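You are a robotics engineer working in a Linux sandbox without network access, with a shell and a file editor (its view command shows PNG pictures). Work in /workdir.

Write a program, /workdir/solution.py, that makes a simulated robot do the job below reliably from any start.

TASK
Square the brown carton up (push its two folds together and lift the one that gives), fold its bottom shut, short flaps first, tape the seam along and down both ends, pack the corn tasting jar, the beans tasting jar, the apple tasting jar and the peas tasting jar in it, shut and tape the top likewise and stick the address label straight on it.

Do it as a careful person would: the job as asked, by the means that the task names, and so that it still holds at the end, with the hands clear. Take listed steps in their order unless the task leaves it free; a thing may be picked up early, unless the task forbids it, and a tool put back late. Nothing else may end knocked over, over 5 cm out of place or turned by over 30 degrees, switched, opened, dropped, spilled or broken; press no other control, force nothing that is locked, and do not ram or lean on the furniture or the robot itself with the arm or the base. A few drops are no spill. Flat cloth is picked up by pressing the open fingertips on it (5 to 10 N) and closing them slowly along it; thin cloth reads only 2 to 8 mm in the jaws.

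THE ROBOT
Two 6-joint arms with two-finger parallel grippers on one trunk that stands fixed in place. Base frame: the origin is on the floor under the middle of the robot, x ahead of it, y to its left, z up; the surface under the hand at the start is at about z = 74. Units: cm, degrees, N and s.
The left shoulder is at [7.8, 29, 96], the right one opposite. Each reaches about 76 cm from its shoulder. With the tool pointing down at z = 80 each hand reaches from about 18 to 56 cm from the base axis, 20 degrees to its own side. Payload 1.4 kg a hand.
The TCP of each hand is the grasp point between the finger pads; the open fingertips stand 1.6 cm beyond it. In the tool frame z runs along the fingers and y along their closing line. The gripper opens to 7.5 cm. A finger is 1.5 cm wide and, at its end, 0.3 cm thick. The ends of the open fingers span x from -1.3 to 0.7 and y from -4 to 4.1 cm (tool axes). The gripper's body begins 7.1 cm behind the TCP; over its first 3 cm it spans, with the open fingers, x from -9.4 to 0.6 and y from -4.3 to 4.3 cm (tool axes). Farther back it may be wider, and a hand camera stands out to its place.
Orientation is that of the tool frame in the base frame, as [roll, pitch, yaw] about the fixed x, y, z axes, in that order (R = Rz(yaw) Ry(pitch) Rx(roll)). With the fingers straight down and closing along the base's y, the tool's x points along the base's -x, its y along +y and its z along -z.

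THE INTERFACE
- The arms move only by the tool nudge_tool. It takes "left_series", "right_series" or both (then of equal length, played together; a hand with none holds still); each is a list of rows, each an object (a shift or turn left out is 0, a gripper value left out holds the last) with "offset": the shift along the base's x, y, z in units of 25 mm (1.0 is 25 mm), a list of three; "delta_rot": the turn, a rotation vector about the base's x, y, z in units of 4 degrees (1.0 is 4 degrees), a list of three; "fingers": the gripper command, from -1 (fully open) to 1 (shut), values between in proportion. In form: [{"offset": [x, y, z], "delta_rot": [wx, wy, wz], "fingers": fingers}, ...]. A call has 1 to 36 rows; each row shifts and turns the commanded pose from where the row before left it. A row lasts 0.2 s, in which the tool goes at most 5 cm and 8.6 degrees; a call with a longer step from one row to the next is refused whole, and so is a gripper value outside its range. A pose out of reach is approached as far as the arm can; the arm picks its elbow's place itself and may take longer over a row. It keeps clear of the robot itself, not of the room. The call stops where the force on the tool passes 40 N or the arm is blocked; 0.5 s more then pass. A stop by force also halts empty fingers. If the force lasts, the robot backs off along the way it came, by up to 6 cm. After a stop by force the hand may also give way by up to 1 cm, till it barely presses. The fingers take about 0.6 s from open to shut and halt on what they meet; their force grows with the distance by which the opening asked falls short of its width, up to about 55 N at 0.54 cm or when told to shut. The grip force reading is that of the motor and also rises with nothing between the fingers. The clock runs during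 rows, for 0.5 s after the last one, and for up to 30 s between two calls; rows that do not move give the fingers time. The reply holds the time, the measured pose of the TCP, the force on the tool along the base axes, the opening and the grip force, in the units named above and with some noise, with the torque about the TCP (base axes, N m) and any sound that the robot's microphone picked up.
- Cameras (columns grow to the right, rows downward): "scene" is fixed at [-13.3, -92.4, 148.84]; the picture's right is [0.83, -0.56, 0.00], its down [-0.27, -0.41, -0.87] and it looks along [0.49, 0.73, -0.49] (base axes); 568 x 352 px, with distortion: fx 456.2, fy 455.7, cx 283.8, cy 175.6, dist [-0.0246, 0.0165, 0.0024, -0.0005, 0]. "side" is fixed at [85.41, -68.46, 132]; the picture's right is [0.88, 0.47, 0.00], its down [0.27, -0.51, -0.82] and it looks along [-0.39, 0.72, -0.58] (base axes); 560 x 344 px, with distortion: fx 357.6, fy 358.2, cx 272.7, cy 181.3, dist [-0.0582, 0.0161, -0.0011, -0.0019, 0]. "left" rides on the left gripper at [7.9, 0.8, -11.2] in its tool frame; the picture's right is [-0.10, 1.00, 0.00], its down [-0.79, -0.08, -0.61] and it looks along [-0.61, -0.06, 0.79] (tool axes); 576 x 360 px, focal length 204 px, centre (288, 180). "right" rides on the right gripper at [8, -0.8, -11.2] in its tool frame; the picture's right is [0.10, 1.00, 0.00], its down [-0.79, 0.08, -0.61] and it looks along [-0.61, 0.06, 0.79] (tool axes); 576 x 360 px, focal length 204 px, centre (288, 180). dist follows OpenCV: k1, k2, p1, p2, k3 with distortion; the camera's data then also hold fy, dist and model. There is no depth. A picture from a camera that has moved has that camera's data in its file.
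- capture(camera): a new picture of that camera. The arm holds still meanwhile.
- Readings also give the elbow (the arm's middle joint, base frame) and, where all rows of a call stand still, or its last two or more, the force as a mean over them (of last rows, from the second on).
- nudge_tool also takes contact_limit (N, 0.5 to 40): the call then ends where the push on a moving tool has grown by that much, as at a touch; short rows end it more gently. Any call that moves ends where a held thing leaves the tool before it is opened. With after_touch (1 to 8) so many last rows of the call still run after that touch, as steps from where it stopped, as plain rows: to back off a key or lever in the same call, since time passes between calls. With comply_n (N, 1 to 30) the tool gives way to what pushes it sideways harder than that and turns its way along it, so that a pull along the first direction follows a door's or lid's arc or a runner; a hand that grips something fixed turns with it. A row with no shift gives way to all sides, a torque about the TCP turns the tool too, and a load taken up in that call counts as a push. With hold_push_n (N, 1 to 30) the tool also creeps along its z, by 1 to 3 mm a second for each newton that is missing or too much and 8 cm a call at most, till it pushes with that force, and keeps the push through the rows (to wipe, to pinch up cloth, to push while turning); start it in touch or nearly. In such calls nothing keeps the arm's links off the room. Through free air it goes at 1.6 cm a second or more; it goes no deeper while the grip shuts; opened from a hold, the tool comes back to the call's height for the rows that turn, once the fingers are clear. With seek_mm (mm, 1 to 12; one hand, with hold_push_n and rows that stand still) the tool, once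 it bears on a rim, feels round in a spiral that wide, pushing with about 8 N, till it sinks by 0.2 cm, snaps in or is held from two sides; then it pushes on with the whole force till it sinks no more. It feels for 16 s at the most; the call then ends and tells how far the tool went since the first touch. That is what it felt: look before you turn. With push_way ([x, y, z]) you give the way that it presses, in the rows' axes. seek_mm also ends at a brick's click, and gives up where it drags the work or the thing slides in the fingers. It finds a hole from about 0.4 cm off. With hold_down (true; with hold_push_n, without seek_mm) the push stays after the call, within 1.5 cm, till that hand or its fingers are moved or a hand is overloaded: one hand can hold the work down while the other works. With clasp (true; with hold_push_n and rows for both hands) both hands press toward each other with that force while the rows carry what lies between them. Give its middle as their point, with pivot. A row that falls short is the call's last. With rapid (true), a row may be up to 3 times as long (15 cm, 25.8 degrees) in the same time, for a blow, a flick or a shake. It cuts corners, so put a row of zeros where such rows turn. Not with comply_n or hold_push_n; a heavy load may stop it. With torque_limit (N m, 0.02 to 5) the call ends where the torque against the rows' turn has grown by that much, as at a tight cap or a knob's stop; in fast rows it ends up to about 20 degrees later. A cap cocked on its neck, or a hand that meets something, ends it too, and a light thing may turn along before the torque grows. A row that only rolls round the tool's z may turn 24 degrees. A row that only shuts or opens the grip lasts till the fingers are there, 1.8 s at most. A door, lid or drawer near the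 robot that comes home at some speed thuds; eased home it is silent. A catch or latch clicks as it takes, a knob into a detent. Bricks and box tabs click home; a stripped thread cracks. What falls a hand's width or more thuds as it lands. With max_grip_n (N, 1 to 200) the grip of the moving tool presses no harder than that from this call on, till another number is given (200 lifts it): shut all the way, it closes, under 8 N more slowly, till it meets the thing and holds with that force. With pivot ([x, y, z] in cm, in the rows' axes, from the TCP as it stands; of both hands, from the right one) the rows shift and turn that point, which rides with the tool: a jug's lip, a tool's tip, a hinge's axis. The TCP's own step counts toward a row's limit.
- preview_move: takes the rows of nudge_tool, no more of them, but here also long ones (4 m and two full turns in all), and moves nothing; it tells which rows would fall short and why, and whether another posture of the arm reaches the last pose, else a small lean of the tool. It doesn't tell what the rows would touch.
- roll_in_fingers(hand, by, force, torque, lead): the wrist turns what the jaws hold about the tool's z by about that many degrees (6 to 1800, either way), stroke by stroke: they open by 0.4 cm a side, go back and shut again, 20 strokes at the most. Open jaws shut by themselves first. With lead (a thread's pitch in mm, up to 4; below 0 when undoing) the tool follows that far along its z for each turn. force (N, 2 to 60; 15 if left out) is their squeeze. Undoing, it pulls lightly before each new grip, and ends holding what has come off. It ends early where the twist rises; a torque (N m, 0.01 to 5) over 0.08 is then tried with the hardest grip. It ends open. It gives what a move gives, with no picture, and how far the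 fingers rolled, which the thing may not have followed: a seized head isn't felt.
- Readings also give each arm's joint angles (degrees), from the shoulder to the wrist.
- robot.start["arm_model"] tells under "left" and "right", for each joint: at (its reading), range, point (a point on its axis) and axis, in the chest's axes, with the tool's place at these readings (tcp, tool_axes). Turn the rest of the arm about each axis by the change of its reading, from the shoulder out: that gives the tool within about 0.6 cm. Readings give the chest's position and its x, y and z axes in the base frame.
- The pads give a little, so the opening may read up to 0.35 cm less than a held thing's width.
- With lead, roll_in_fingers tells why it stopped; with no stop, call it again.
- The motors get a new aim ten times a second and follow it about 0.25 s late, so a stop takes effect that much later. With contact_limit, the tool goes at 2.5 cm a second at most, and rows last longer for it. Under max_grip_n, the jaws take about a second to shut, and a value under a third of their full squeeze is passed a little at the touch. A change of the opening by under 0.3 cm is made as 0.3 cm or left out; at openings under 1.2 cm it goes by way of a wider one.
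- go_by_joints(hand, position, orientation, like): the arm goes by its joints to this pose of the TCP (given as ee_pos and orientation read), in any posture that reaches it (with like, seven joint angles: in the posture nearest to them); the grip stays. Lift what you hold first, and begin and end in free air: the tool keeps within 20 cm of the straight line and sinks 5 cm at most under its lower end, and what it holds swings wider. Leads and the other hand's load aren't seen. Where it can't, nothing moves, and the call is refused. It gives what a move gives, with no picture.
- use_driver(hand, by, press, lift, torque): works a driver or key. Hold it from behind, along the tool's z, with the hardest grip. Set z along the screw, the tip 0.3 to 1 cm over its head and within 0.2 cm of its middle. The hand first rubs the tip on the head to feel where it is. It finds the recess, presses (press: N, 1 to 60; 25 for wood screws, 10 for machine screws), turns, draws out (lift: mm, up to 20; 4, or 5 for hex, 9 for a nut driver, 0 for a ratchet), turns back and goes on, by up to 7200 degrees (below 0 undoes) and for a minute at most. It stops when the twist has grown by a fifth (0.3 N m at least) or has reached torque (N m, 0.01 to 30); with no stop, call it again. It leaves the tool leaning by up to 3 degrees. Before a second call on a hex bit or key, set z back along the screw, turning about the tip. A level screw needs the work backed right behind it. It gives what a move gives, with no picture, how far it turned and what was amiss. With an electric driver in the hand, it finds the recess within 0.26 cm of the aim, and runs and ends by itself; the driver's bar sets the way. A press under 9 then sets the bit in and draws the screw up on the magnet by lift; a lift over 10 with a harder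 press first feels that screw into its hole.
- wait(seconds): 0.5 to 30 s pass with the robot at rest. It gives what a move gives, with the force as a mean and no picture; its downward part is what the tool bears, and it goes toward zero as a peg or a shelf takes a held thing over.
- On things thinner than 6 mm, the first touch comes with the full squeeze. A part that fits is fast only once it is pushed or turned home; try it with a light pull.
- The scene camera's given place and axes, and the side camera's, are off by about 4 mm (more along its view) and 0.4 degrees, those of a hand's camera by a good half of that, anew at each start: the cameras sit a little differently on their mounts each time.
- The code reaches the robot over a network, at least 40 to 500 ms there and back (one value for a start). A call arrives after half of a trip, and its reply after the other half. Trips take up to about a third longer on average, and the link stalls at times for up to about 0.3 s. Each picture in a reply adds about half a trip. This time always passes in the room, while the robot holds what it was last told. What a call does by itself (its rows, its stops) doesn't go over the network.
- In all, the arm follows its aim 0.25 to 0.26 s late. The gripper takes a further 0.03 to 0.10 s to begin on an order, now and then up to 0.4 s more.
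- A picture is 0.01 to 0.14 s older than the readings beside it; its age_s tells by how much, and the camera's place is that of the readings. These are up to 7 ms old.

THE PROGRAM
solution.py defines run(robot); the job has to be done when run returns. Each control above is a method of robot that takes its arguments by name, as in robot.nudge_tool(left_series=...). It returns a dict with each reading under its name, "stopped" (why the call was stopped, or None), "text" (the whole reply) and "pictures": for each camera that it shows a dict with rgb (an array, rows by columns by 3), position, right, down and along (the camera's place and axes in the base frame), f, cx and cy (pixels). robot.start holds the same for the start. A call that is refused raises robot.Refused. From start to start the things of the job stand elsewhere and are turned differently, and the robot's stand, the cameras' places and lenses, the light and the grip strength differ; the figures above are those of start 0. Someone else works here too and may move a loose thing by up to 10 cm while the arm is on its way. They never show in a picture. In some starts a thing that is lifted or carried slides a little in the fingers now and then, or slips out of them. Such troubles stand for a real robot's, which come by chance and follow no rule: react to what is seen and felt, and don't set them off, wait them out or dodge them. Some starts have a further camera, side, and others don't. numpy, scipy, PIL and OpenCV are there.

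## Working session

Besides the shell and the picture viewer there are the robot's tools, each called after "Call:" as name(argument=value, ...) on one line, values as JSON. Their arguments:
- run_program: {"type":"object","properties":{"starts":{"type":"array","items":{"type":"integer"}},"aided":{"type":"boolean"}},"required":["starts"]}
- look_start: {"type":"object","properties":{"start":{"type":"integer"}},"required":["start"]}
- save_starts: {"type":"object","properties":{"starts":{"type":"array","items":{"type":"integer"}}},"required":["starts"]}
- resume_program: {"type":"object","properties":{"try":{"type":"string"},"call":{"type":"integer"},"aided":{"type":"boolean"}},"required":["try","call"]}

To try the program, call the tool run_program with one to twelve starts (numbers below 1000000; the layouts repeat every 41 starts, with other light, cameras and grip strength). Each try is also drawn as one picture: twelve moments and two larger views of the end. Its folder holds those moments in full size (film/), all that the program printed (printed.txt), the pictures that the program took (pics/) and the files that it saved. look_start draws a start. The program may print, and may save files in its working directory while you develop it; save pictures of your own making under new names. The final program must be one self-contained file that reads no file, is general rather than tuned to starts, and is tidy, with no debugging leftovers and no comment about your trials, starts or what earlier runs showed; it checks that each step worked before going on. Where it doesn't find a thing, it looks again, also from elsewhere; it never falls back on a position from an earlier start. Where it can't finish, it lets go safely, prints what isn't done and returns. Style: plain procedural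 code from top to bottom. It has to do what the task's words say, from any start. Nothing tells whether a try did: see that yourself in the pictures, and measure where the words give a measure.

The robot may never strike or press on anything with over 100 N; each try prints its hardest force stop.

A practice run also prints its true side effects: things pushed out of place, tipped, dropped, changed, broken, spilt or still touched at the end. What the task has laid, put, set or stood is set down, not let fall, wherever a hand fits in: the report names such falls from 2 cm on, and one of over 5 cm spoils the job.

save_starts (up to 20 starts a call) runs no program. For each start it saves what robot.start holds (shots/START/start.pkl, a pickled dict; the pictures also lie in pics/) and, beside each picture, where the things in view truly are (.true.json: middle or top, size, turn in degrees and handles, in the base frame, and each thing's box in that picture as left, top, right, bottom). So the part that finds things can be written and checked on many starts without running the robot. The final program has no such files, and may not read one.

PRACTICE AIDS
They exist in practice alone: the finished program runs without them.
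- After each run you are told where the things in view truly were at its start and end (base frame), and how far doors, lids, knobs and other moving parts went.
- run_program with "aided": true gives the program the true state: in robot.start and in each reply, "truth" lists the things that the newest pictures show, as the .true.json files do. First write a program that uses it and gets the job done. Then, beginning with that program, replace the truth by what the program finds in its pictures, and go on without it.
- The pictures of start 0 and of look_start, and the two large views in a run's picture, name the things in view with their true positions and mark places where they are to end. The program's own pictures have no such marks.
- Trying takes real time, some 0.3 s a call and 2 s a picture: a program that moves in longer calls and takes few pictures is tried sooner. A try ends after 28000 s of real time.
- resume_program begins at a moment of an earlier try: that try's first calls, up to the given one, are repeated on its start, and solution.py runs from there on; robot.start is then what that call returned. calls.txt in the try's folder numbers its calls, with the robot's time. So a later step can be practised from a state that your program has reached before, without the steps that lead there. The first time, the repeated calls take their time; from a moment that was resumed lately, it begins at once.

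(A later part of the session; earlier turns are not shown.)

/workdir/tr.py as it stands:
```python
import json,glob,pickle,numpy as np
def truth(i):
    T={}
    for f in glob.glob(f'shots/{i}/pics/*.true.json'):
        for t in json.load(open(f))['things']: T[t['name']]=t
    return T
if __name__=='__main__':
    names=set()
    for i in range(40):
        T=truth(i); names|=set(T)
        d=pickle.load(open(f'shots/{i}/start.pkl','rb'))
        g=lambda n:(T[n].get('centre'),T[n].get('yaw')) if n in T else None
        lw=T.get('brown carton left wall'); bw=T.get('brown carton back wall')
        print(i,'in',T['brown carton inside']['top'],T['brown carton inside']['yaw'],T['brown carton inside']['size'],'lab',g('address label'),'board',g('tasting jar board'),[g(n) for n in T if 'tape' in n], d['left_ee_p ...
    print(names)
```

```bash
cd /workdir && cat src/p7_carry.py src/p8_tape.py && cat dev.py mock.py tmp/t6.py
```

```text
# ---------------------------------------------------------------- moving the carton with both hands

def clasping_way(hand, middle, yaw, lean, off=0, squeeze=0):
    """The open hand beside the carton, the back of one finger flat on its long wall."""
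    out, straight = -SIDE[hand] * heading(yaw + 90), tool(yaw, lean)
    R, spot = straight @ spin(X, -11 * SIDE[hand]), middle + (7.1 + off) * out
    return way(spot + 2.5 * straight[:, 2] - R @ [0, 4.1 * SIDE[hand], 1.6], R, WIDE, -squeeze * out, spot)


def clasping_ways(hand, poses, squeeze):
    """The hand's way to the carton, on through the poses (middle, yaw, lean) and off."""
    def beside(pose):
        return [shifted(clasping_way(hand, *pose, 2.5), 4 * Z), clasping_way(hand, *pose, 2), clasping_way(hand, *pose)]

    return beside(poses[0]) + [clasping_way(hand, *pose, 0, squeeze) for pose in poses] + beside(poses[-1])[::-1]


def clasping_rooms(paths, squeeze):
    return np.min([room(hand, [clasping_ways(hand, poses, squeeze) for poses in paths], others()) for hand in HANDS], 0)


def carry(plan, squeeze):
    """Clasps the carton and takes it through the poses that the plan gives for where it is then seen."""
    for _ in range(4):
        for hand in HANDS:
            travel(hand, clasping_ways(hand, plan(), squeeze)[0])
        if see_from_here(4) < 1:
            break
    poses = plan()
    ways = {hand: clasping_ways(hand, poses, squeeze) for hand in HANDS}
    for part, step, turn in ((slice(3), 1.2, 5), (slice(3, 4), 0.4, 2), (slice(4, -3), 1.2, 5), (slice(-3, None), 0.8, 3)):
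        move({hand: ways[hand][part] for hand in HANDS}, step=step, turn=turn)


def shift_carton(goal):
    """Slides the carton over the table to the goal (x, y, yaw), unless it is there."""
    def plan():
        height = carton_frame()[0][2] + 1.5
        places = np.linspace(CARTON['state'][:3], goal, 4)
        paths = [[(level(place, height), place[2], lean) for place in places] for lean in range(0, 71, 10)]
        return paths[np.argmax(clasping_rooms(paths, squeeze))]

    squeeze = 4 if CARTON['stance'] == 'on legs' else 9
    for _ in range(4):
        if (np.abs(CARTON['state'][:3] - goal) < [2, 2, 4]).all():
            return
        carry(plan, squeeze)
        note_carton(np.r_[goal, CARTON['state'][3:]])
        see_carton('right', 1.2, 4, [look(hand) for hand in HANDS] + fixed_views())
    need(False, 'the carton does not go where it is pushed')
# ---------------------------------------------------------------- taping

ROLLER = np.array([14.2, -5.05, 76.9])      # the middle of the gun's roller, as the gun lies
END = 11.05                                 # from the carton's middle to the roller's, when that is on a short wall


def frame_of(name):
    return level(PLACE[name], 0), spin(Z, PLACE[name][2])


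def holding(hand, origin, axes, force=(0, 0, 0), at=None):
    """The waypoint that puts the frame of what the hand holds there."""
    offset, turn = HELD[hand]['frame']
    return way(origin - axes @ turn.T @ offset, axes @ turn.T, 0, force, at)


def held_frame(hand, w):
    offset, turn = HELD[hand]['frame']
    return w.p + w.R @ offset, w.R @ turn


def see_in_hand(hand, kind, spread):
    """Measures how the thing sits in the fingers, shifted along and turned about the tool's axes; returns the score."""
    def frame(x):
        turn = Rotation.from_rotvec(x[3:], degrees=True).as_matrix()
        return x[:3] + turn @ held['frame'][0], turn @ held['frame'][1]

    held, now = HELD.pop(hand), here(hand)
    views, HELD[hand] = [look(hand)], held
    x, score = fit(views, lambda x: placed(placed(KINDS[kind].shape, *frame(x)), now.p, now.R), np.zeros(6), spread)
    held['frame'] = frame(x)
    return score


def gun_grip():
    origin, axes = frame_of('gun')
    at = way(origin + axes @ [-6, -1.85, 76.1], axes @ tool(0, 30), 4.9)
    return [shifted(at, 9 * Z), at]


def take_gun():
    above, at = approach('right', gun_grip, lambda: look_again('gun', 'right'))
    go('right', shifted(at, 2 * Z), step=2)
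    go('right', at, step=0.5)
    need(1.4 < set_jaws('right', 0, 5, max_grip_n=200) < 3, 'the tape gun is not gripped')
    origin, axes = frame_of('gun')
    balls = [level(3.9 * X + Y + 2.8 * heading(a), 76.9) for a in range(0, 360, 60)] + [(9, -3.5, 76.9), (13, -3, 76.9)]
    hold('right', at, 3.3, origin + axes @ [3.5, 0, 76.9], origin + np.array(balls) @ axes.T, 2.9)
    HELD['right']['frame'] = (origin - at.p) @ at.R, at.R.T @ axes
    del SOLID['gun']
    go('right', shifted(above, gap=0), step=1.2)
    see_gun()


def see_gun():
    score = see_in_hand('right', 'gun', [0.4, 0.1, 0.4, 0.7, 4, 0.7])
    need(reading('right', 'grip_width') > 1.4 and score > 0.2, 'the tape gun has slipped')


def put_gun_back():
    travel('right', shifted(holding('right', *frame_of('gun')), 9 * Z), step=3)
    see_gun()
    down = holding('right', *frame_of('gun'))
    go('right', shifted(down, 2 * Z), step=1.5)
    go('right', down, down._replace(push=way(down.p, down.R, 0, -2.5 * Z, level(PLACE['gun'], 77)).push), step=0.35, turn=1)
    del HELD['right']
    AIM['right'] = down
    set_jaws('right', 5.5)
    note('gun', PLACE['gun'])
    go('right', shifted(AIM['right'], 9 * Z), step=2)


def carton_top():
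    return carton_frame()[0] + (HINGE[1] + 0.18) * Z


def rolling_way(ahead, up, lean, forward=0, down=0):
    """The gun's roller over the seam, so far ahead of and above the middle of the top, pushing forward and down."""
    yaw = CARTON['state'][2]
    roller, axes = carton_top() + ahead * heading(yaw) + up * Z, spin(Z, yaw) @ spin(Y, 90 - lean) @ spin(X, 90)
    return holding('right', roller - axes @ ROLLER, axes, forward * heading(yaw) - down * Z, roller)


def roll(*spots, step=0.4):
    """Moves the roller through these spots and returns how far ahead and how high it has got."""
    go('right', *[rolling_way(*spot) for spot in spots], step=step, turn=5 * step)
    origin, axes = held_frame('right', here('right'))
    return ((origin + axes @ ROLLER - carton_top()) @ carton_frame()[1])[::2]


def steadying_ways(spots, force, gun_ways):
    """The left hand's way down to press on the top, a finger on each side of one of these spots."""
    def plan(ahead, aside, skew, lean):
        R, spot = tool(CARTON['state'][2] + skew, lean), carton_top() + carton_frame()[1] @ [ahead, aside, 0]
        w = way(spot - R @ [0.6, 0, 1.6], R, min(WIDE, 4.7 / np.cos(skew * DEG)), -force * Z, spot)
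        return [shifted(w, 6.5 * Z), shifted(w, Z)] + [w] * len(gun_ways)

    options = [spot + grip for spot in spots for grip in product(range(-50, 1, 10), range(20, 66, 5))]
    grip, _ = choose('left', plan, options, others(), lambda ahead, aside, skew, lean: (abs(ahead) + lean / 20) / 10,
                     near=[carton_boxes(np.r_[CARTON['state'][:4], [90] * 4])], other=gun_ways[:1] * 2 + gun_ways)
    return plan(*grip)[:3]


def tape_far_end():
    """Sticks the tape on the far wall and rolls it up and over the rim; returns how far off the rim is felt."""
    roll((END + 3, -5, 15), step=1.5)
    roll((END, -5, 15), (END, -5, 15, -5))
    wall, _ = roll((END, -1, 15, -5, -1.5))
    for up in np.arange(-0.6, 3, 0.35):
        ahead, height = roll((END, up, 15, -5, -1.5))
        if wall - ahead > 0.3:
            break
    rim = height - np.sqrt(1.44 - (1.2 - np.clip(wall - ahead, 0, 1.2)) ** 2)
    for lift in (0.3, 0.7, 1.1):
        if roll((wall - 1, rim + 1.2 + lift, 15, -3), (wall - 2.3, rim + 1.2 + lift, 15, -2, 4))[0] < wall - 1.3:
            return wall - END, rim
    need(False, 'the tape gun does not get over the carton\'s rim')


def tape_near_end(wall, rim):
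    """Rolls the tape down the near wall and tips the gun till its blade cuts."""
    roll((wall + 2, rim + 1.2, 48, -1.5, 8), (wall + 0.6, rim + 1.1, 48, -1.5, 4), (wall - 0.3, rim, 48, 0, 2),
         (wall, rim - 1, 48, 4, 1.5))
    _, height = roll((wall, rim - 2, 48, 5, 1.5), (wall, rim - 5, 48, 5, 1.5))
    need(height < rim - 3.5, 'the tape gun does not get down the near wall')
    for lean in range(45, 20, -3):
        roll((wall, rim - 5, lean, 4, 1.5))
        if heard('snap'):
            roll((wall, rim - 5, lean), (wall - 2.5, rim - 5, lean - 4), (wall - 2.5, 5, 30), step=1)
            return
    need(False, 'the tape is not cut')


def tape_seam():
    take_gun()
    first = [rolling_way(END + 3, 4, 15), rolling_way(END, -5, 15, -5), rolling_way(5, 1.2, 15, 0, 14)]
    steady = approach('left', lambda: steadying_ways([(x, 0) for x in (-3, -4.5, -6)], 26, first), see_from_here)
    go('left', *steady[1:], step=0.5)
    note_carton(np.r_[CARTON['state'][:4], [90] * 4])
    travel('right', rolling_way(END + 3, 4, 15), step=3)
    see_gun()
    see_from_here(2)
    off, rim = tape_far_end()
    roll((7.5, rim + 1.2, 15, -1.5, 10), (5, rim + 1.2, 15, -1.5, 14))
    go('left', *steady[1::-1], step=1.2)
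    park('left')
    roll((-4, rim + 1.2, 25, -1.5, 14), (-5, rim + 1.2, 47, -1.5, 8))
    last = [rolling_way(-5, 1.2, 47), rolling_way(-END, -5, 48, 5), rolling_way(-END, -5, 30, 5)]
    steady = steadying_ways(list(product((1, 3, 5), (0, 2))), 26, last)
    travel('left', steady[0])
    go('left', steady[1], step=1.5)
    go('left', steady[2], step=0.35)
    tape_near_end(off - END, rim)
    go('left', *steady[1::-1], step=1.2)
    put_gun_back()


def taping_place():
    azimuth = bearing(PLACE['work'] - SHOULDER['right'])
    return level(PLACE['work'] + 1.5 * heading(azimuth), azimuth - (25 if CARTON['stance'] == 'on legs' else 17))
import sys,pickle,time,os,traceback
sys.path.insert(0,'/workdir')
import job
from job import *
np.set_printoptions(precision=2,suppress=True,linewidth=170)
TRUE={}
def tone(rgb):
    red, green, blue = cv2.split(np.log(cv2.GaussianBlur(rgb.astype(np.float32), (0, 0), 0.6) + 12))
    return cv2.merge([green, 3 * (red - green), 1.5 * (green - blue)])
def slim(views): return [{k:(x.astype(np.float16) if k=='clear' else x) for k,x in v.items() if k!='tone'} for v in views]
def fat(views): return [dict(v,clear=v['clear'].astype(np.float32),tone=tone(v['rgb'])) for v in views]
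class Spy:
    def __init__(s,robot): s.robot=robot; s.start=robot.start; s.n=0; s.note(robot.start)
    def note(s,r):
        for t in r.get('truth',[]): TRUE[t['name'].replace('brown carton ','')]=dict(t,call=s.n)
        for l in r.get('text','').split('\n'):
            if s.n and l and not l.startswith(('left_','right_','clock','chest','stopped','picture','A new','truth')) and 'joints allow' not in l and not(l.startswith('heard') and 'thud' not in l) and 'left_ee_pos' in r:
                print('  NOTE',s.n,l.replace(' hand out of reach, approached as far as the arm can','')[:110])
    def __getattr__(s,name):
        def call(**kw):
            s.n+=1; r=getattr(s.robot,name)(**kw)
            if name!='capture': r.pop('truth',None); s.moved=s.n
            if r.get('stopped'): print('  STOP',s.n,str(r['stopped'])[:80])
            s.note(r); return r
        return call
def true_places(T):
    P={}
    if 'inside' in T:
        i=T['inside']; P['flat carton']=np.r_[(np.array(i['top'])+4*heading(i['yaw']+90)+6.75*heading(i['yaw']))[:2],i['yaw']]
    for k,n,d in [('board','tasting jar board',0),('label','address label',90),('gun','red tape gun',0)]+[(j,j+' tasting jar',0) for j in ('corn','beans','apple','peas')]:
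        if n in T: P[k]=np.r_[T[n]['centre'][:2],T[n]['yaw']+d]
    return P
def true_carton(tag='',brief=False):
    T={k:t for k,t in TRUE.items() if t['call']>LINK['robot'].moved}; sh=None
    for n in ('left wall','right wall','back wall'):
        if n in T: sh=T[n]['now'] if n!='back wall' else 180-T[n]['now']
    if sh is None: return print(tag,'no truth')
    k=np.cos(sh*DEG)*6.8; s=np.sin(sh*DEG); W={'front':(-k,-6.9*s,4.55),'back':(k,6.9*s,4.55),'left':(-9.7,0,4.2),'right':(9.7,0,4.2)}; A=[]; B=[]
    for w,(a,b,h) in W.items():
        n='brown carton' if w=='front' else w+' wall'
        if n in T: A.append([a,b,0]); B.append(T[n]['centre'])
        for e,sg in (('top',-1),('bottom',1)):
            if '%s %s flap'%(w,e) in T: A.append([a,b,sg*h]); B.append(T['%s %s flap'%(w,e)]['pivot'])
    A=np.array(A); B=np.array(B); M=Rotation.align_vectors(B-B.mean(0),A-A.mean(0))[0].as_matrix(); O=B.mean(0)-M@A.mean(0)
    o,ax=carton_frame(); end='bottom' if M[:,2]@ax[:,2]>0 else 'top'; f=[]
    for d in (X,Y,-X,-Y):
        w=max(W,key=lambda w:unit(M@[*W[w][:2],0])@ax@d); t=T.get('%s %s flap'%(w,end)); f.append('%d'%round(t['now']) if t else '?')
    x=M[:,0]*np.sign(M[:,0]@ax[:,0]); z=M[:,2]*np.sign(M[:,2]@ax[:,2]); r=Rotation.from_matrix(np.c_[x,np.cross(z,x),z]@ax.T).as_rotvec(degrees=True)
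    if brief: return print(tag,'| d%.1f %.1f %.1f r%d %d %d s%d'%(*(O-o)@ax,*r.round(),sh),*f)
    st=CARTON['state']; print(tag,'n%d t%d'%(LINK['robot'].n,LINK['now']['clock']),'est %.1f %.1f y%d s%d'%tuple(st[:4]),*st[4:].round().astype(int),'| true d%.1f %.1f %.1f r%d %d %d s%d'%(*(O-o),*r.round(),sh),*f)
SCORE=[0]
def spy_on():
    f0,s0=job.fit,job.see_carton
    def fit(*a,**k):
        r=f0(*a,**k); SCORE[0]=r[1]; return r
    def see(*a,**k):
        try: return s0(*a,**k)
        finally: true_carton('see %.2f'%SCORE[0])
    job.fit,job.see_carton=fit,see; n0=job.send; l0=job.settle
    def trace(*a): print(LINK['robot'].n,*a,file=open('trace.txt','a'))
    def send(tracks,**k):
        r=n0(tracks,**k); f=[x.name for x in traceback.extract_stack() if x.name not in('send','go','move','both')][-1]
        trace(f,*['%s tip%s d%s F%s T%s w%.1f'%(h[0],(here(h).p+1.6*here(h).R[:,2]).round(1),(here(h).p-AIM[h].p).round(1),reading(h,'force').round().astype(int),reading(h,'wrist_torque').round(1),reading(h,'grip_width')) for h in tracks]); return r
    def settle(v,k,p):
        r=l0(v,k,p); trace('settle',k,len(v),r[0].round(1),'%.2f'%r[1]); return r
    job.send,job.settle=send,settle
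STATE=('SENT','AIM','HELD','FAULT','PLACE','SOLID','CARTON')
def save(name):
    pickle.dump(({k:getattr(job,k) for k in STATE},{k:v for k,v in LINK.items() if k not in('robot','now')},LINK['robot'].n,LINK['now']['clock']),open('state_%s.pkl'%name,'wb')); print('== %s n%d t%d'%(name,LINK['robot'].n,LINK['now']['clock']))
def restore(robot):
    import glob
    for f in sorted(glob.glob('/workdir/runs/*/state_*.pkl'),reverse=True):
        S,L,n,t=pickle.load(open(f,'rb'))
        if abs(t-robot.start['clock'])<0.25 and all(norm(S['SENT'][h][0]-robot.start[h+'_ee_pos'])<6 for h in HANDS):
            for k in STATE: getattr(job,k).clear(); getattr(job,k).update(S[k])
            LINK.update(L,robot=robot,now=robot.start); robot.n=robot.moved=n; return f.split('state_')[1][:-4]
    raise RuntimeError('no state for %s'%robot.start['clock'])
def practise(robot,steps):
    robot=Spy(robot); spy_on(); names=[n for n,_ in steps]
    if robot.start['clock']>1: steps=steps[names.index(restore(robot))+1:]
    else: connect(robot)
    for n,f in steps:
        try: f()
        except Exception as e:
            print('FAILED',n,'n%d'%robot.n,repr(e)[:200],[(x.name,x.lineno) for x in traceback.extract_tb(e.__traceback__)[2:]]); fixed_views(); 'state' in CARTON and true_carton('end'); return
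        LINK['now']=robot.wait(seconds=0.5); save(n)
def short(tag=''):
    for c in ('scene','side','left','right'):
        if c in LINK['cameras']:
            LINK['robot'].capture(camera=c)
            if sum(t['call']>LINK['robot'].moved for k,t in TRUE.items() if 'flap' in k)>=7: break
    true_carton(tag,True)
def watch(*names,every=99):
    m0=job.move
    def move(ways,**k):
        if not any(x.name in names for x in traceback.extract_stack()[-4:]): return m0(ways,**k)
        for i in range(0,len(list(ways.values())[0]),every):
            r=m0({h:w[i:i+every] for h,w in ways.items()},**k); o,ax=carton_frame()
            short(' '.join('%s%s F%s'%(h[0],((here(h).p+1.6*here(h).R[:,2]-o)@ax).round(1),(reading(h,'force')@ax).round().astype(int)) for h in ways).replace('  ',' ').replace('[ ','['))
        return r
    job.move=move
from dev import *
class Mock:
    def __init__(s,start=0):
        d=pickle.load(open('/workdir/shots/%d/start.pkl'%start,'rb')); s.start=d; s.t=0; s.n=0; s.stop=0.3; s.w={h:7.5 for h in HANDS}
        s.P={h:(np.array(d[h+'_ee_pos']),Rotation.from_euler('xyz',d[h+'_orientation'],degrees=True)) for h in HANDS}
    def reply(s):
        r={'stopped':None,'text':'','clock':s.t}
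        for h in HANDS: r.update({h+'_ee_pos':s.P[h][0],h+'_orientation':s.P[h][1].as_euler('xyz',degrees=True),h+'_grip_width':s.w[h],h+'_force':[0,0,0],h+'_wrist_torque':[0,0,0],h+'_grip_force':0})
        return r
    def nudge_tool(s,**kw):
        s.n+=1
        for h in HANDS:
            for row in kw.get(h+'_series',[]):
                assert norm(np.array(row['offset']))<=2 and norm(np.array(row['delta_rot']))<=2.15 and len(kw[h+'_series'])<=36
                s.P[h]=(s.P[h][0]+2.5*np.array(row['offset']),Rotation.from_rotvec(4*np.array(row['delta_rot']),degrees=True)*s.P[h][1]); s.w[h]=max((1-row['fingers'])*3.75,s.stop)
        for h in HANDS:
            if h+'_series' in kw and AIM[h].push.any():
                q=joints_for(h,*SENT[h])[0]-SERVO_GIVE*joint_torques(h,commanded(h,AIM[h])[1],AIM[h].push); p,R=frames(h,q)[:2]; s.P[h]=(p,Rotation.from_matrix(R))
            elif h+'_series' in kw: s.P[h]=(SENT[h][0],Rotation.from_matrix(SENT[h][1]))
        s.t+=0.7+0.2*max(len(kw.get(h+'_series',[])) for h in HANDS); return s.reply()
    def wait(s,seconds): s.t+=seconds; return s.reply()
    def capture(s,camera): return {'pictures':s.start['pictures']}
from tr import truth
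def scene(s):
    "the things of a layout, from the saved truth"
    for d in (AIM,HELD,PLACE,SOLID,CARTON): d.clear()
    connect(Mock(s)); P=true_places({k.replace('brown carton ',''):t for k,t in truth(s).items()}); R=pickle.load(open('/workdir/tmp/rooms.pkl','rb'))[s]
    P.setdefault('gun',R['gun'])
    for j in JARS: P.setdefault(j,P['board'])
    for n,p in P.items(): note(n,p)
    c=PLACE['corner']=R['corner']; A=spin(Z,c[2]); SOLID['table']=[box([60,0,64],[60,120,10])]; SOLID['wall']=[box(level(c,100)+9*A[:,1],[100,10,60],A)]
    B=A@spin(Y,31); SOLID['placard']=[box(np.maximum(level(c,74)+A@[45,-67,0],[63,-99,0])+B@[3,0,15],[3,23,16],B)]
    for h in HANDS: 
        w=way_at(h,PARK[h],7.5); LINK['robot'].P[h]=(w.p,Rotation.from_matrix(w.R)); LINK['now']=LINK['robot'].reply(); take_as_aim(h)
def blind():
    job.look=lambda c:None; job.look_again=lambda *a:0; job.locate=lambda v,k,p,*a,**kw:(p,1)
    def see(hand,loose=1,folds=6,views=None):
        if not views: glance(hand,carton_frame()[0])
        return 0
    job.norm_=job.norm
    job.see_carton=see; c0=job.choose
    def ch(*a,**k):
        r=c0(*a,**k); CH[sys._getframe(1).f_code.co_name+':%d'%sys._getframe(1).f_lineno+a[0][0]]=r; return r
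    job.choose=ch
CH={}
def load(run,name,s=0):
    S,L,n,t=pickle.load(open('/workdir/runs/%s/state_%s.pkl'%(run,name),'rb')); scene(s); blind()
    for k in STATE: getattr(job,k).clear(); getattr(job,k).update(S[k])
    LINK.update(L)
    for h in HANDS: LINK['robot'].P[h]=(SENT[h][0],Rotation.from_matrix(SENT[h][1]))
    LINK['now']=LINK['robot'].reply()
def why(hand,ways,other=None,boxes=None):
    w=stack(ways); _,q,sp=commanded(hand,w); A=arm_balls(hand,q,w.gap); out=['spare',sp.round().astype(int),'own %.1f'%A[2].min(),'box %.1f'%(distance(A[0],boxes or others())-A[1]).min(),'q',q[sp.argmin()].round().astype(int)]
    if other:
        o=stack(other); B=arm_balls(OTHER[hand],commanded(OTHER[hand],o)[1],o.gap); b=between(A,B); k=b.argmin(); f=lambda r:r+1.5*(r>3.5)
        D=norm(A[0][k][:,None]-B[0][min(k,len(other)-1)])-f(A[1])[:,None]-f(B[1]); out+=['apart %.1f'%b.min(),k,*np.unravel_index(D.argmin(),D.shape)]
    print(hand,*out)
def verbose():
    c0=job.choose; L=[]
    def ch(*a,**k):
        r=c0(*a,**k); L.append('%s%s%.1f'%(a[0][0],str(r[0]).replace(' ',''),r[1])); return r
    r0=job.clasping_rooms
    def cr(*a):
        r=r0(*a); L.append('cl%d:%.1f'%(r.argmax(),r.max())); return r
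    s0=job.send
    def send(tracks,**k):
        f=[x.name+':%d'%x.lineno for x in traceback.extract_stack() if x.name not in('send','go','move','both','roll')][-1]
        for h,t in tracks.items():
            w=stack(t); _,q,sp=commanded(h,w); A=arm_balls(h,q,w.gap); o=stack(tracks.get(OTHER[h],[AIM[OTHER[h]]])); b=between(A,arm_balls(OTHER[h],commanded(OTHER[h],o)[1],o.gap)).min()
            if (sp.min()<2 or A[2].min()<0.3 or b<0.5) and not f.startswith('travel'): L.append('!%s %s sp%.0f own%.1f ap%.1f'%(f,h[0],sp.min(),A[2].min(),b))
        return s0(tracks,**k)
    job.choose,job.clasping_rooms,job.send=ch,cr,send; job.see_in_hand=lambda *a:1; job.heard=lambda s:HEAR(); return L
HEAR=lambda c=[0]:(c.__setitem__(0,c[0]+1),c[0]%4==0)[1]
def attempt(f):
    try: f(); return ''
    except RuntimeError as x: return str(x)+str([f.name+':%d'%f.lineno for f in traceback.extract_tb(x.__traceback__)[2:-1]])
import sys; sys.path.insert(0,'/workdir')
from mock import *
blind(); L=verbose()
for s in (9,21,37,0):
  for st in ('on legs','upright'):
    scene(s); del SOLID['flat carton']; PLACE['work']=work_place(); note_carton(np.r_[work_place(),90,87,52,87,52],st); L.clear(); LINK['robot'].stop=1.9
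    if st=='upright':
        for j in JARS: del SOLID[j]
    e=attempt(lambda:(shift_carton(taping_place()),tape_seam())); print(s,st,*dict.fromkeys(L),e)
```

```bash
cd /workdir && cat src/p4_find.py
```

```text
# ---------------------------------------------------------------- finding the things

# Joint angles from which the hands' cameras cover the table with the wrists turned every way.
SURVEY = {
    'left': [(5, 5, 100, 80, 80, 35), (45, 50, 55, 60, 100, 80), (75, -5, 120, 10, 120, 90),
             (60, 5, 130, 60, 125, -50), (40, 15, 130, -25, 95, -70), (5, 0, 120, 10, 55, -90),
             (70, 50, 45, 55, 110, -95), (65, 50, 50, 70, 130, -90), (45, 40, 70, 70, 120, -90),
             (25, 30, 90, 82, 95, -50)],
    'right': [(-25, 0, 125, 50, 55, -50), (-15, 20, 70, 70, 90, -85), (15, 25, 115, 65, 130, -55),
              (35, 35, 75, 80, 130, -80), (60, 0, 95, 80, 115, -105), (60, 30, 110, -20, 125, -95),
              (40, 25, 120, -40, 125, 100), (40, 45, 70, 45, 55, 105), (45, 35, 85, 75, 70, 100),
              (-15, 15, 105, 70, 65, 95)]}
GRAIN = 0.4     # of the grids on which things are searched for


def plan_view(views, middle, reach):
    """A grid on the level round the middle, and the median tone that the views show there, less the table's."""
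    axes = [np.arange(-r, r, GRAIN) for r in np.broadcast_to(reach, 2)]
    grid = middle + np.stack(np.meshgrid(*axes, 0, indexing='ij'), -1)[:, :, 0]
    layers = []
    for view in views:
        pixels, ahead = project(view, grid), depth(view, grid)
        seen = (ahead > 3) & (sample(view['clear'], pixels) > 990) & (unit(view['at'] - grid)[..., 2] > 0.4)
        layers.append(np.where(seen[..., None], sample(view['tone'], pixels) - LINK['wood'][view['camera']], 99))
    layers = np.sort(layers, axis=0)
    count = (layers < 99).sum(0, keepdims=True)
    median = sum(np.take_along_axis(layers, k // 2, 0)[0] for k in (np.maximum(count - 1, 0), count)) / 2
    return grid, np.where(count[0] > 0, median, 0)


def learn_wood(views):
    """Notes the tone that the table has in each camera."""
    LINK['wood'] = {camera: np.zeros(3) for camera in FAULT}
    for camera in LINK['cameras']:
        tone = plan_view([v for v in views if v['camera'] == camera], np.array([50, -10, TABLE]), (18, 50))[1]
        tone = tone[tone.any(-1)]
        redness = np.argsort(tone[:, 1])
        LINK['wood'][camera] = np.median(tone[redness[len(tone) // 2:]], axis=0)


def within(u, v, half_u, half_v):
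    return (np.abs(u) < half_u) & (np.abs(v) < half_v)


def carton_shape(shear, flaps):
    """The carton about its middle, its long side along x; the flaps' folds are given for +z, then for -z."""
    a, b = 9.5 * X, 6.75 * heading(shear)
    corners, edges, faces = [a - b, a + b, b - a, -a - b, a - b], [], []
    for k, (p, q) in enumerate(zip(corners, corners[1:])):
        along, half, count = unit(q - p), HINGE[k % 2], 5 + 2 * (k % 2)
        out = np.cross(along, Z)
        faces.append([p + 0.175 * out - half * Z, q - p, 2 * half * Z])
        edges += [pieces([c + 0.35 * out - half * Z, c + 0.35 * out + half * Z], 3) for c in (p, q)]
        for up, fold in ((Z, flaps[k] * DEG), (-Z, flaps[k + 4] * DEG)):
            reach, skin = FLAP * (np.cos(fold) * up - np.sin(fold) * out), 0.175 * (np.cos(fold) * out + np.sin(fold) * up)
            ends = np.array([p + 0.15 * along, q - 0.15 * along]) + 0.175 * out + half * up
            rim = np.array([ends[0], ends[0] + reach, ends[1] + reach, ends[1]])
            faces.append([ends[0], ends[1] - ends[0], reach])
            edges += [pieces(rim + skin, [3, count, 3]), pieces(rim - skin, [3, count, 3]), pieces(ends + skin, count)]
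    return np.concatenate(edges), np.array(faces)


Kind = namedtuple('Kind', 'height sign pattern reach yaws shape boxes')
KINDS = {
    'flat carton': Kind(
        75.0, lambda light, red, yellow: np.interp(red, [-0.9, -0.45, -0.1], [0, 1, -0.5]) * (light > -0.4),
        lambda u, v: (within(u, v, 16.4, 11.2), within(u, v, 18.4, 13.2)), 23, range(-160, 20, 4),
        placed(carton_shape(2, np.zeros(8)), 74.585 * Z, spin(X, 90)), [((0, 0, 74.6), (16.5, 11.4, 0.6))]),
    'board': Kind(
        74.8, lambda light, red, yellow: np.clip(-red, 0.4, 0.9) * (light > -0.6),
        lambda u, v: (within(u, v, 9, 8.5), within(u, v, 11, 10.5)), 16, range(0, 180, 5),
        block((0, 0, 74.4), (9, 8.5, 0.4)), [((0, 0, 74.4), (9, 8.5, 0.4))]),
    'jar': Kind(
        81.0, lambda light, red, yellow: 0.5 * np.clip(light, -0.2, 1) - yellow,
        lambda u, v: (np.hypot(u, v) < 1.8, np.abs(np.hypot(u, v) - 2.5) < 0.4), 4, [0],
        joined([ring(81 * Z, 1.75), ring(81 * Z, 2.15), ring(80.8 * Z, 2.5)]), [((0, 0, 77.5), (2.5, 2.5, 3.5))]),
    'label': Kind(
        81.5, lambda light, red, yellow: light,
        lambda u, v: (within(u, v, 5, 3), within(u - 3, v, 5.5, 5.8)), 11, range(-60, 61, 5),
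        joined([block((0, 0, 81.5), (5, 3, 0.01)), block((3.55, 0, 77.6), (5.5, 6, 3.6))]),
        [((3.3, 0, 77.7), (5.9, 6, 3.75))]),
    'gun': Kind(
        78.8, lambda light, red, yellow: np.clip(red - yellow, 0.3, 1.3),
        lambda u, v: ((np.hypot(u - 3.9, v - 1) < 3.5) | within(u + 9, v + 1.9, 5.5, 1),
                      (np.hypot(u - 3.9, v - 1) < 6.5) | within(u + 9, v + 1.9, 8, 4)), 19, range(-60, 61, 4),
        joined([ring((3.7, 0.9, 79.2), 3.82), ring((3.7, 0.9, 79.2), 5.53), block((-8.8, -1.85, 76.3), (6.45, 1, 2))]),
        [((3.9, 1, 76.9), (5.3, 5.3, 2.9)), ((11, -3, 76.9), (4.4, 3.3, 2.9)), ((-8, -1.9, 76), (7.4, 1.3, 2.2))]),
    'corner': Kind(
        TABLE, lambda light, red, yellow: np.clip(red, -0.6, 0),
        lambda u, v: (within(u - 20, v + 2, 20, 2) | within(u - 2, v + 30, 2, 30),
                      within(u - 18, v, 22, 4) | within(u, v + 28, 4, 32)), 61, range(-14, 15, 2),
        (pieces([(40, 0, TABLE), (0, 0, TABLE), (0, -100, TABLE)], [8, 25]), np.zeros((0, 3, 3))), []),
}


def shape_at(kind, place):
    return placed(KINDS[kind].shape, level(place, 0), spin(Z, place[2]))


def search(views, kind, middle, reach, taken=()):
    """Roughly where (x, y, yaw) near the middle the sign of this kind of thing stands out most in its pattern."""
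    height, sign, pattern, size, yaws = KINDS[kind][:5]
    grid, tone = plan_view(views, level(middle, height), np.add(reach, size))
    values, rim = sign(*np.moveaxis(tone, -1, 0)).astype(np.float32), int(size / GRAIN)
    cells = grid[:2 * rim + 1, :2 * rim + 1] - grid[rim, rim]
    places = grid[rim:-rim, rim:-rim, :2].reshape(-1, 2)
    barred = sum(norm(places - place[:2]) < 4 for place in taken)
    found = []
    for yaw in yaws:
        inside, around = pattern(cells @ heading(yaw), cells @ heading(yaw + 90))
        around = around & ~inside
        weights = (inside / inside.sum() - around / around.sum()).astype(np.float32)
        match = cv2.matchTemplate(values, weights, cv2.TM_CCORR).ravel() - 9 * barred
        found.append((match.max(), *places[match.argmax()], yaw))
    return np.array(max(found)[1:])


def settle(views, kind, place):
    """Exactly where it lies, and how well its edges agree."""
    spread = [0.6, 0.6, 0 if kind == 'jar' else 3]
    turns = (0, 180) if kind == 'flat carton' else (0,)
    return max((fit(views, lambda x: shape_at(kind, x), place + turn * Z, spread, (1, 0.3)) for turn in turns),
               key=lambda result: result[1])


def locate(views, kind, middle, reach, taken=(), tries=3):
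    """The best fitting of the likeliest few places, and its score."""
    taken, found = list(taken), []
    for _ in range(tries):
        taken.append(search(views, kind, middle, reach, taken))
        found.append(settle(views, kind, taken[-1]))
        if found[-1][1] > 0.36:
            break
    return max(found, key=lambda result: result[1])


def calibrate(views, matches, things):
    """Refines the faults by the edges of things (kind, place) whose sizes and heights are known."""
    def middles(x):
        return np.concatenate([shape_at(kind, place)[0].mean(1) for (kind, _), place in zip(things, x.reshape(-1, 3))])

    def misfit(x):
        points = middles(x)
        off = [(dot(project(v, points[seen]), normal) - found) / v['focus'][0] / DEG for v, seen, normal, found in marks]
        return np.concatenate([mismatch(views, matches)] + off)

    x = np.concatenate([place for _, place in things])
    for span, tolerances in ((8, (0.8, 0.5, 0.3, 0.3)), (4, (0.3, 0.2, 0.15, 0.15)), (3, (0.15, 0.12, 0.12, 0.12))):
        shape = joined([shape_at(kind, place) for (kind, _), place in zip(things, x.reshape(-1, 3))])
        marks, offsets = [], np.arange(-span, span + 1)
        for view in views:
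            seen, normal, strength = profiles(view, shape, span)
            peak = offsets[np.argmax(strength * np.exp(-(offsets / span) ** 2), axis=1)]
            strength = strength * (np.abs(offsets - peak[:, None]) < 2) + 1e-9
            found = dot(project(view, shape[0][seen].mean(1)), normal) + strength @ offsets / strength.sum(1)
            sharp = strength.max(1) > 0.2
            marks.append((view, seen[sharp], normal[sharp], found[sharp]))
        x = adjust(views, misfit, tolerances, x, [1, 1, 3] * len(things))
    return x.reshape(-1, 3)


def placard_box(views, matches):
    """The leaning placard at the back of the table, from the spots on it that two pictures show."""
    at, (a, b) = sight_lines(views, matches)
    across = np.cross(b, np.cross(a, b))
    spots = at[0] + a * (dot(at[1] - at[0], across) / (dot(a, across) + 1e-9))[:, None] - TABLE * Z
    sure = (np.abs(mismatch(views, matches)) < 0.15) & (norm(across) > 0.15)
    spots = spots[sure & (np.abs(spots - [80, -20, 17]) < [32, 45, 11]).all(1)]
    need(len(spots) > 10, 'the back of the table is not seen')
    found = []
    for yaw in range(-45, 46):
        local = spots @ spin(Z, yaw) @ spin(Y, 31)
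        close = np.exp(-((local[:, :1] - local[:, 0]) / 0.6) ** 2)
        found.append((close.sum(1).max(), yaw, local[close[close.sum(1).argmax()] > 0.2]))
    _, yaw, local = max(found)
    axes, (low, high) = spin(Z, yaw) @ spin(Y, 31), np.percentile(local[:, 1], [2, 98])
    plane = np.median(local[:, 0])
    middle = [plane + 3, (low + high) / 2, plane * np.tan(31 * DEG) + 15]
    return box(axes @ middle + TABLE * Z, [3, max(22.5, 41 - (high - low) / 2), 16], axes)


def survey():
    SOLID['table'] = [box([60, 0, TABLE - 10], [60, 120, 10])]
    SOLID['wall'] = [box([50, 48, 100], [80, 10, 60])]
    SOLID['unknown'] = [box([60, 0, 78], [60, 120, 5]), box([80, 0, 90], [22, 120, 18])]
    views = []
    park('right')
    for hand in HANDS:
        for q in SURVEY[hand]:
            travel(hand, way_at(hand, np.array(q, float), WIDE))
            views.append(look(hand))
        park(hand)
    del SOLID['unknown']
    return views + fixed_views()


def kind_of(name):
    return 'jar' if name in JARS else name


def note(name, place):
    axes = spin(Z, place[2])
    PLACE[name] = np.array(place, float)
    SOLID[name] = [box(level(place, 0) + axes @ middle, half, axes) for middle, half in KINDS[kind_of(name)].boxes]


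def name_jars(views, places):
    """The places in the order of JARS: peas are greenest, beans reddest, and corn is yellower than apple."""
    tones = [plan_view(views, level(place, TABLE + 2.5), 1.4)[1].mean((0, 1)) for place in places]
    peas, *rest, beans = sorted(range(4), key=lambda k: tones[k][1])
    apple, corn = sorted(rest, key=lambda k: tones[k][2])
    return [places[k] for k in (corn, beans, apple, peas)]


def find_things(views):
    matches = match_features(views)
    adjust(views, lambda _: mismatch(views, matches), (3, 3, 2, 1.5, 1, 0.7, 0.5, 0.35, 0.25, 0.2) + (0.15,) * 5)
    learn_wood(views)
    things = []
    for kind, middle, reach in (('corner', (23, 54), 20), ('flat carton', (43, -18), 24), ('label', (54, 12), 22),
                                ('gun', (45, -48), 19), ('board', (37, 16), (16, 22))):
        place, score = locate(views, kind, middle, reach)
        need(score > 0.25 or kind in ('corner', 'board'), 'the %s is not found' % kind)
        things.append((kind, place))
    board, jars = things[-1][1], []
    for _ in JARS:
        place, score = locate(views, 'jar', board, 15, jars, tries=6)
        need(score > 0.2, 'a jar is not found')
        jars.append(place)
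    corner, *places = calibrate(views, matches, things + [('jar', place) for place in name_jars(views, jars)])
    for name, place in zip(('flat carton', 'label', 'gun', 'board') + JARS, places):
        note(name, place)
    PLACE['corner'], axes = corner, spin(Z, corner[2])
    SOLID['wall'] = [box(level(corner, 100) + 9 * axes[:, 1], [100, 10, 60], axes)]
    SOLID['placard'] = [placard_box(views, matches)]


def on_table(points):
    """How far the points lie behind the table's front edge."""
    return (points - level(PLACE['corner'], 0)) @ heading(PLACE['corner'][2])


def glance(hand, target, far=28, turn=0):
    """A picture of the target from the hand's camera, from a place so far off and turned round it."""
    ahead, now = bearing(target - SHOULDER[hand]) + turn, AIM[hand]

    def plan(side, slope, roll):
        R = tool(ahead + side, 72 - slope, roll)
        return [way(target - R @ ([7.9, 0, -11.2] + far * spin(Y, -22) @ Z), R, now.gap if hand in HELD else WIDE)]

    def cost(side, slope, roll):
        return (abs(side) + abs(slope - 55) + abs(roll) / 2) / 100

    best, _ = choose(hand, plan, product((-40, -20, 0, 20, 40), (30, 42, 55, 68), (-40, 0, 40)), solids(), cost,
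                     enough=3, other=[AIM[OTHER[hand]]])
    travel(hand, plan(*best)[0])
    return look(hand)


def look_again(name, hand):
    """Finds a thing anew, first from where the hand is, and returns how far it has moved."""
    kind, before = kind_of(name), PLACE[name]
    taken = [PLACE[jar] for jar in JARS if jar != name and jar in PLACE and kind == 'jar']
    views = [look(hand)] + (fixed_views() if kind == 'flat carton' else [])
    for turn in (0, 35, -35, None):
        place, score = settle(views, kind, before)
        if score < 0.36:
            place, score = locate(views, kind, before, 13, taken)
        if score > (0.34 if turn == 0 else 0.28):
            note(name, place)
            return norm((place - before) * [1, 1, 0.2])
        need(turn is not None, 'the %s is lost from sight' % kind)
        views = [glance(hand, level(before, KINDS[kind].height), 32, turn)] + (fixed_views() if turn == 0 else views)


def approach(hand, plan, moved):
    """Goes to the first waypoint of the plan till a look from there shows its thing unmoved; returns the plan."""
    for _ in range(4):
        travel(hand, plan()[0])
        if moved() < 1.5:
            ways = plan()
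            travel(hand, ways[0])
            return ways
    need(False, 'a thing does not stay where it is')


# How the carton may stand: its tilt, the height of its middle and the fold of the flaps at its other end.
STANCES = {'lying': (spin(X, 90), 81.1, 0), 'on legs': (np.eye(3), 85.35, 0),
           'on end': (spin(Y, -90), 83.85, 90), 'upright': (np.eye(3), 78.7, 90)}


def carton_frame(state=None, stance=None):
    """The carton's middle and axes; x runs along its long side, z out of the end that is being worked on."""
    state, stance = CARTON['state'] if state is None else state, stance or CARTON['stance']
    tilt, height, _ = STANCES[stance]
    sunk = 6.75 * (1 - np.sin(state[3] * DEG)) * (stance == 'lying')
    return level(state, height - sunk), spin(Z, state[2]) @ tilt


def carton_model(state):
    return placed(carton_shape(state[3], np.r_[state[4:], [STANCES[CARTON['stance']][2]] * 4]), *carton_frame(state))


def carton_boxes(state):
    return [box(corner + (a + b) / 2, [norm(a) / 2, norm(b) / 2, 0.2], unit(np.array([a, b, np.cross(a, b)])).T)
            for corner, a, b in carton_model(np.asarray(state, float))[1]]


def note_carton(state, stance=None):
    CARTON.update(state=np.array(state, float), stance=stance or CARTON['stance'])
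    SOLID['carton'] = carton_boxes(CARTON['state'])


def see_carton(hand, loose=1.0, folds=6, views=None):
    """Measures the carton, which may be loose cm and its folds so many degrees off; returns how far it has moved."""
    before = CARTON['state']
    spread = np.r_[loose, loose, 4 * loose, 2 + 2 * loose, np.broadcast_to(folds, 4)]
    views = views or [glance(hand, carton_frame()[0])] + fixed_views()
    for turn in (40, -40, None):
        state, score = fit(views, carton_model, before, spread)
        if score < 0.38:
            starts = [before + np.r_[r * heading(a), np.zeros(5)] for r in (4, 9) for a in range(0, 360, 360 // (r + 2))]
            rough = [fit(views, carton_model, start, np.r_[2, 2, 10, 3, spread[4:] / 2], (1, 0.3)) for start in starts]
            other = fit(views, carton_model, max(rough, key=lambda result: result[1])[0], spread)
            state, score = other if other[1] > score else (state, score)
        if score > 0.34:
            note_carton(state)
            return norm(state[:2] - before[:2]) + abs(state[2] - before[2]) / 6
        need(hand and turn, 'the carton is not as it should be')
        views = views + [glance(hand, carton_frame()[0], 32, turn)]


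def connect(robot):
    LINK.update(robot=robot, now=robot.start, cameras=list(robot.start['pictures']))
    for hand in HANDS:
        take_as_aim(hand)
```

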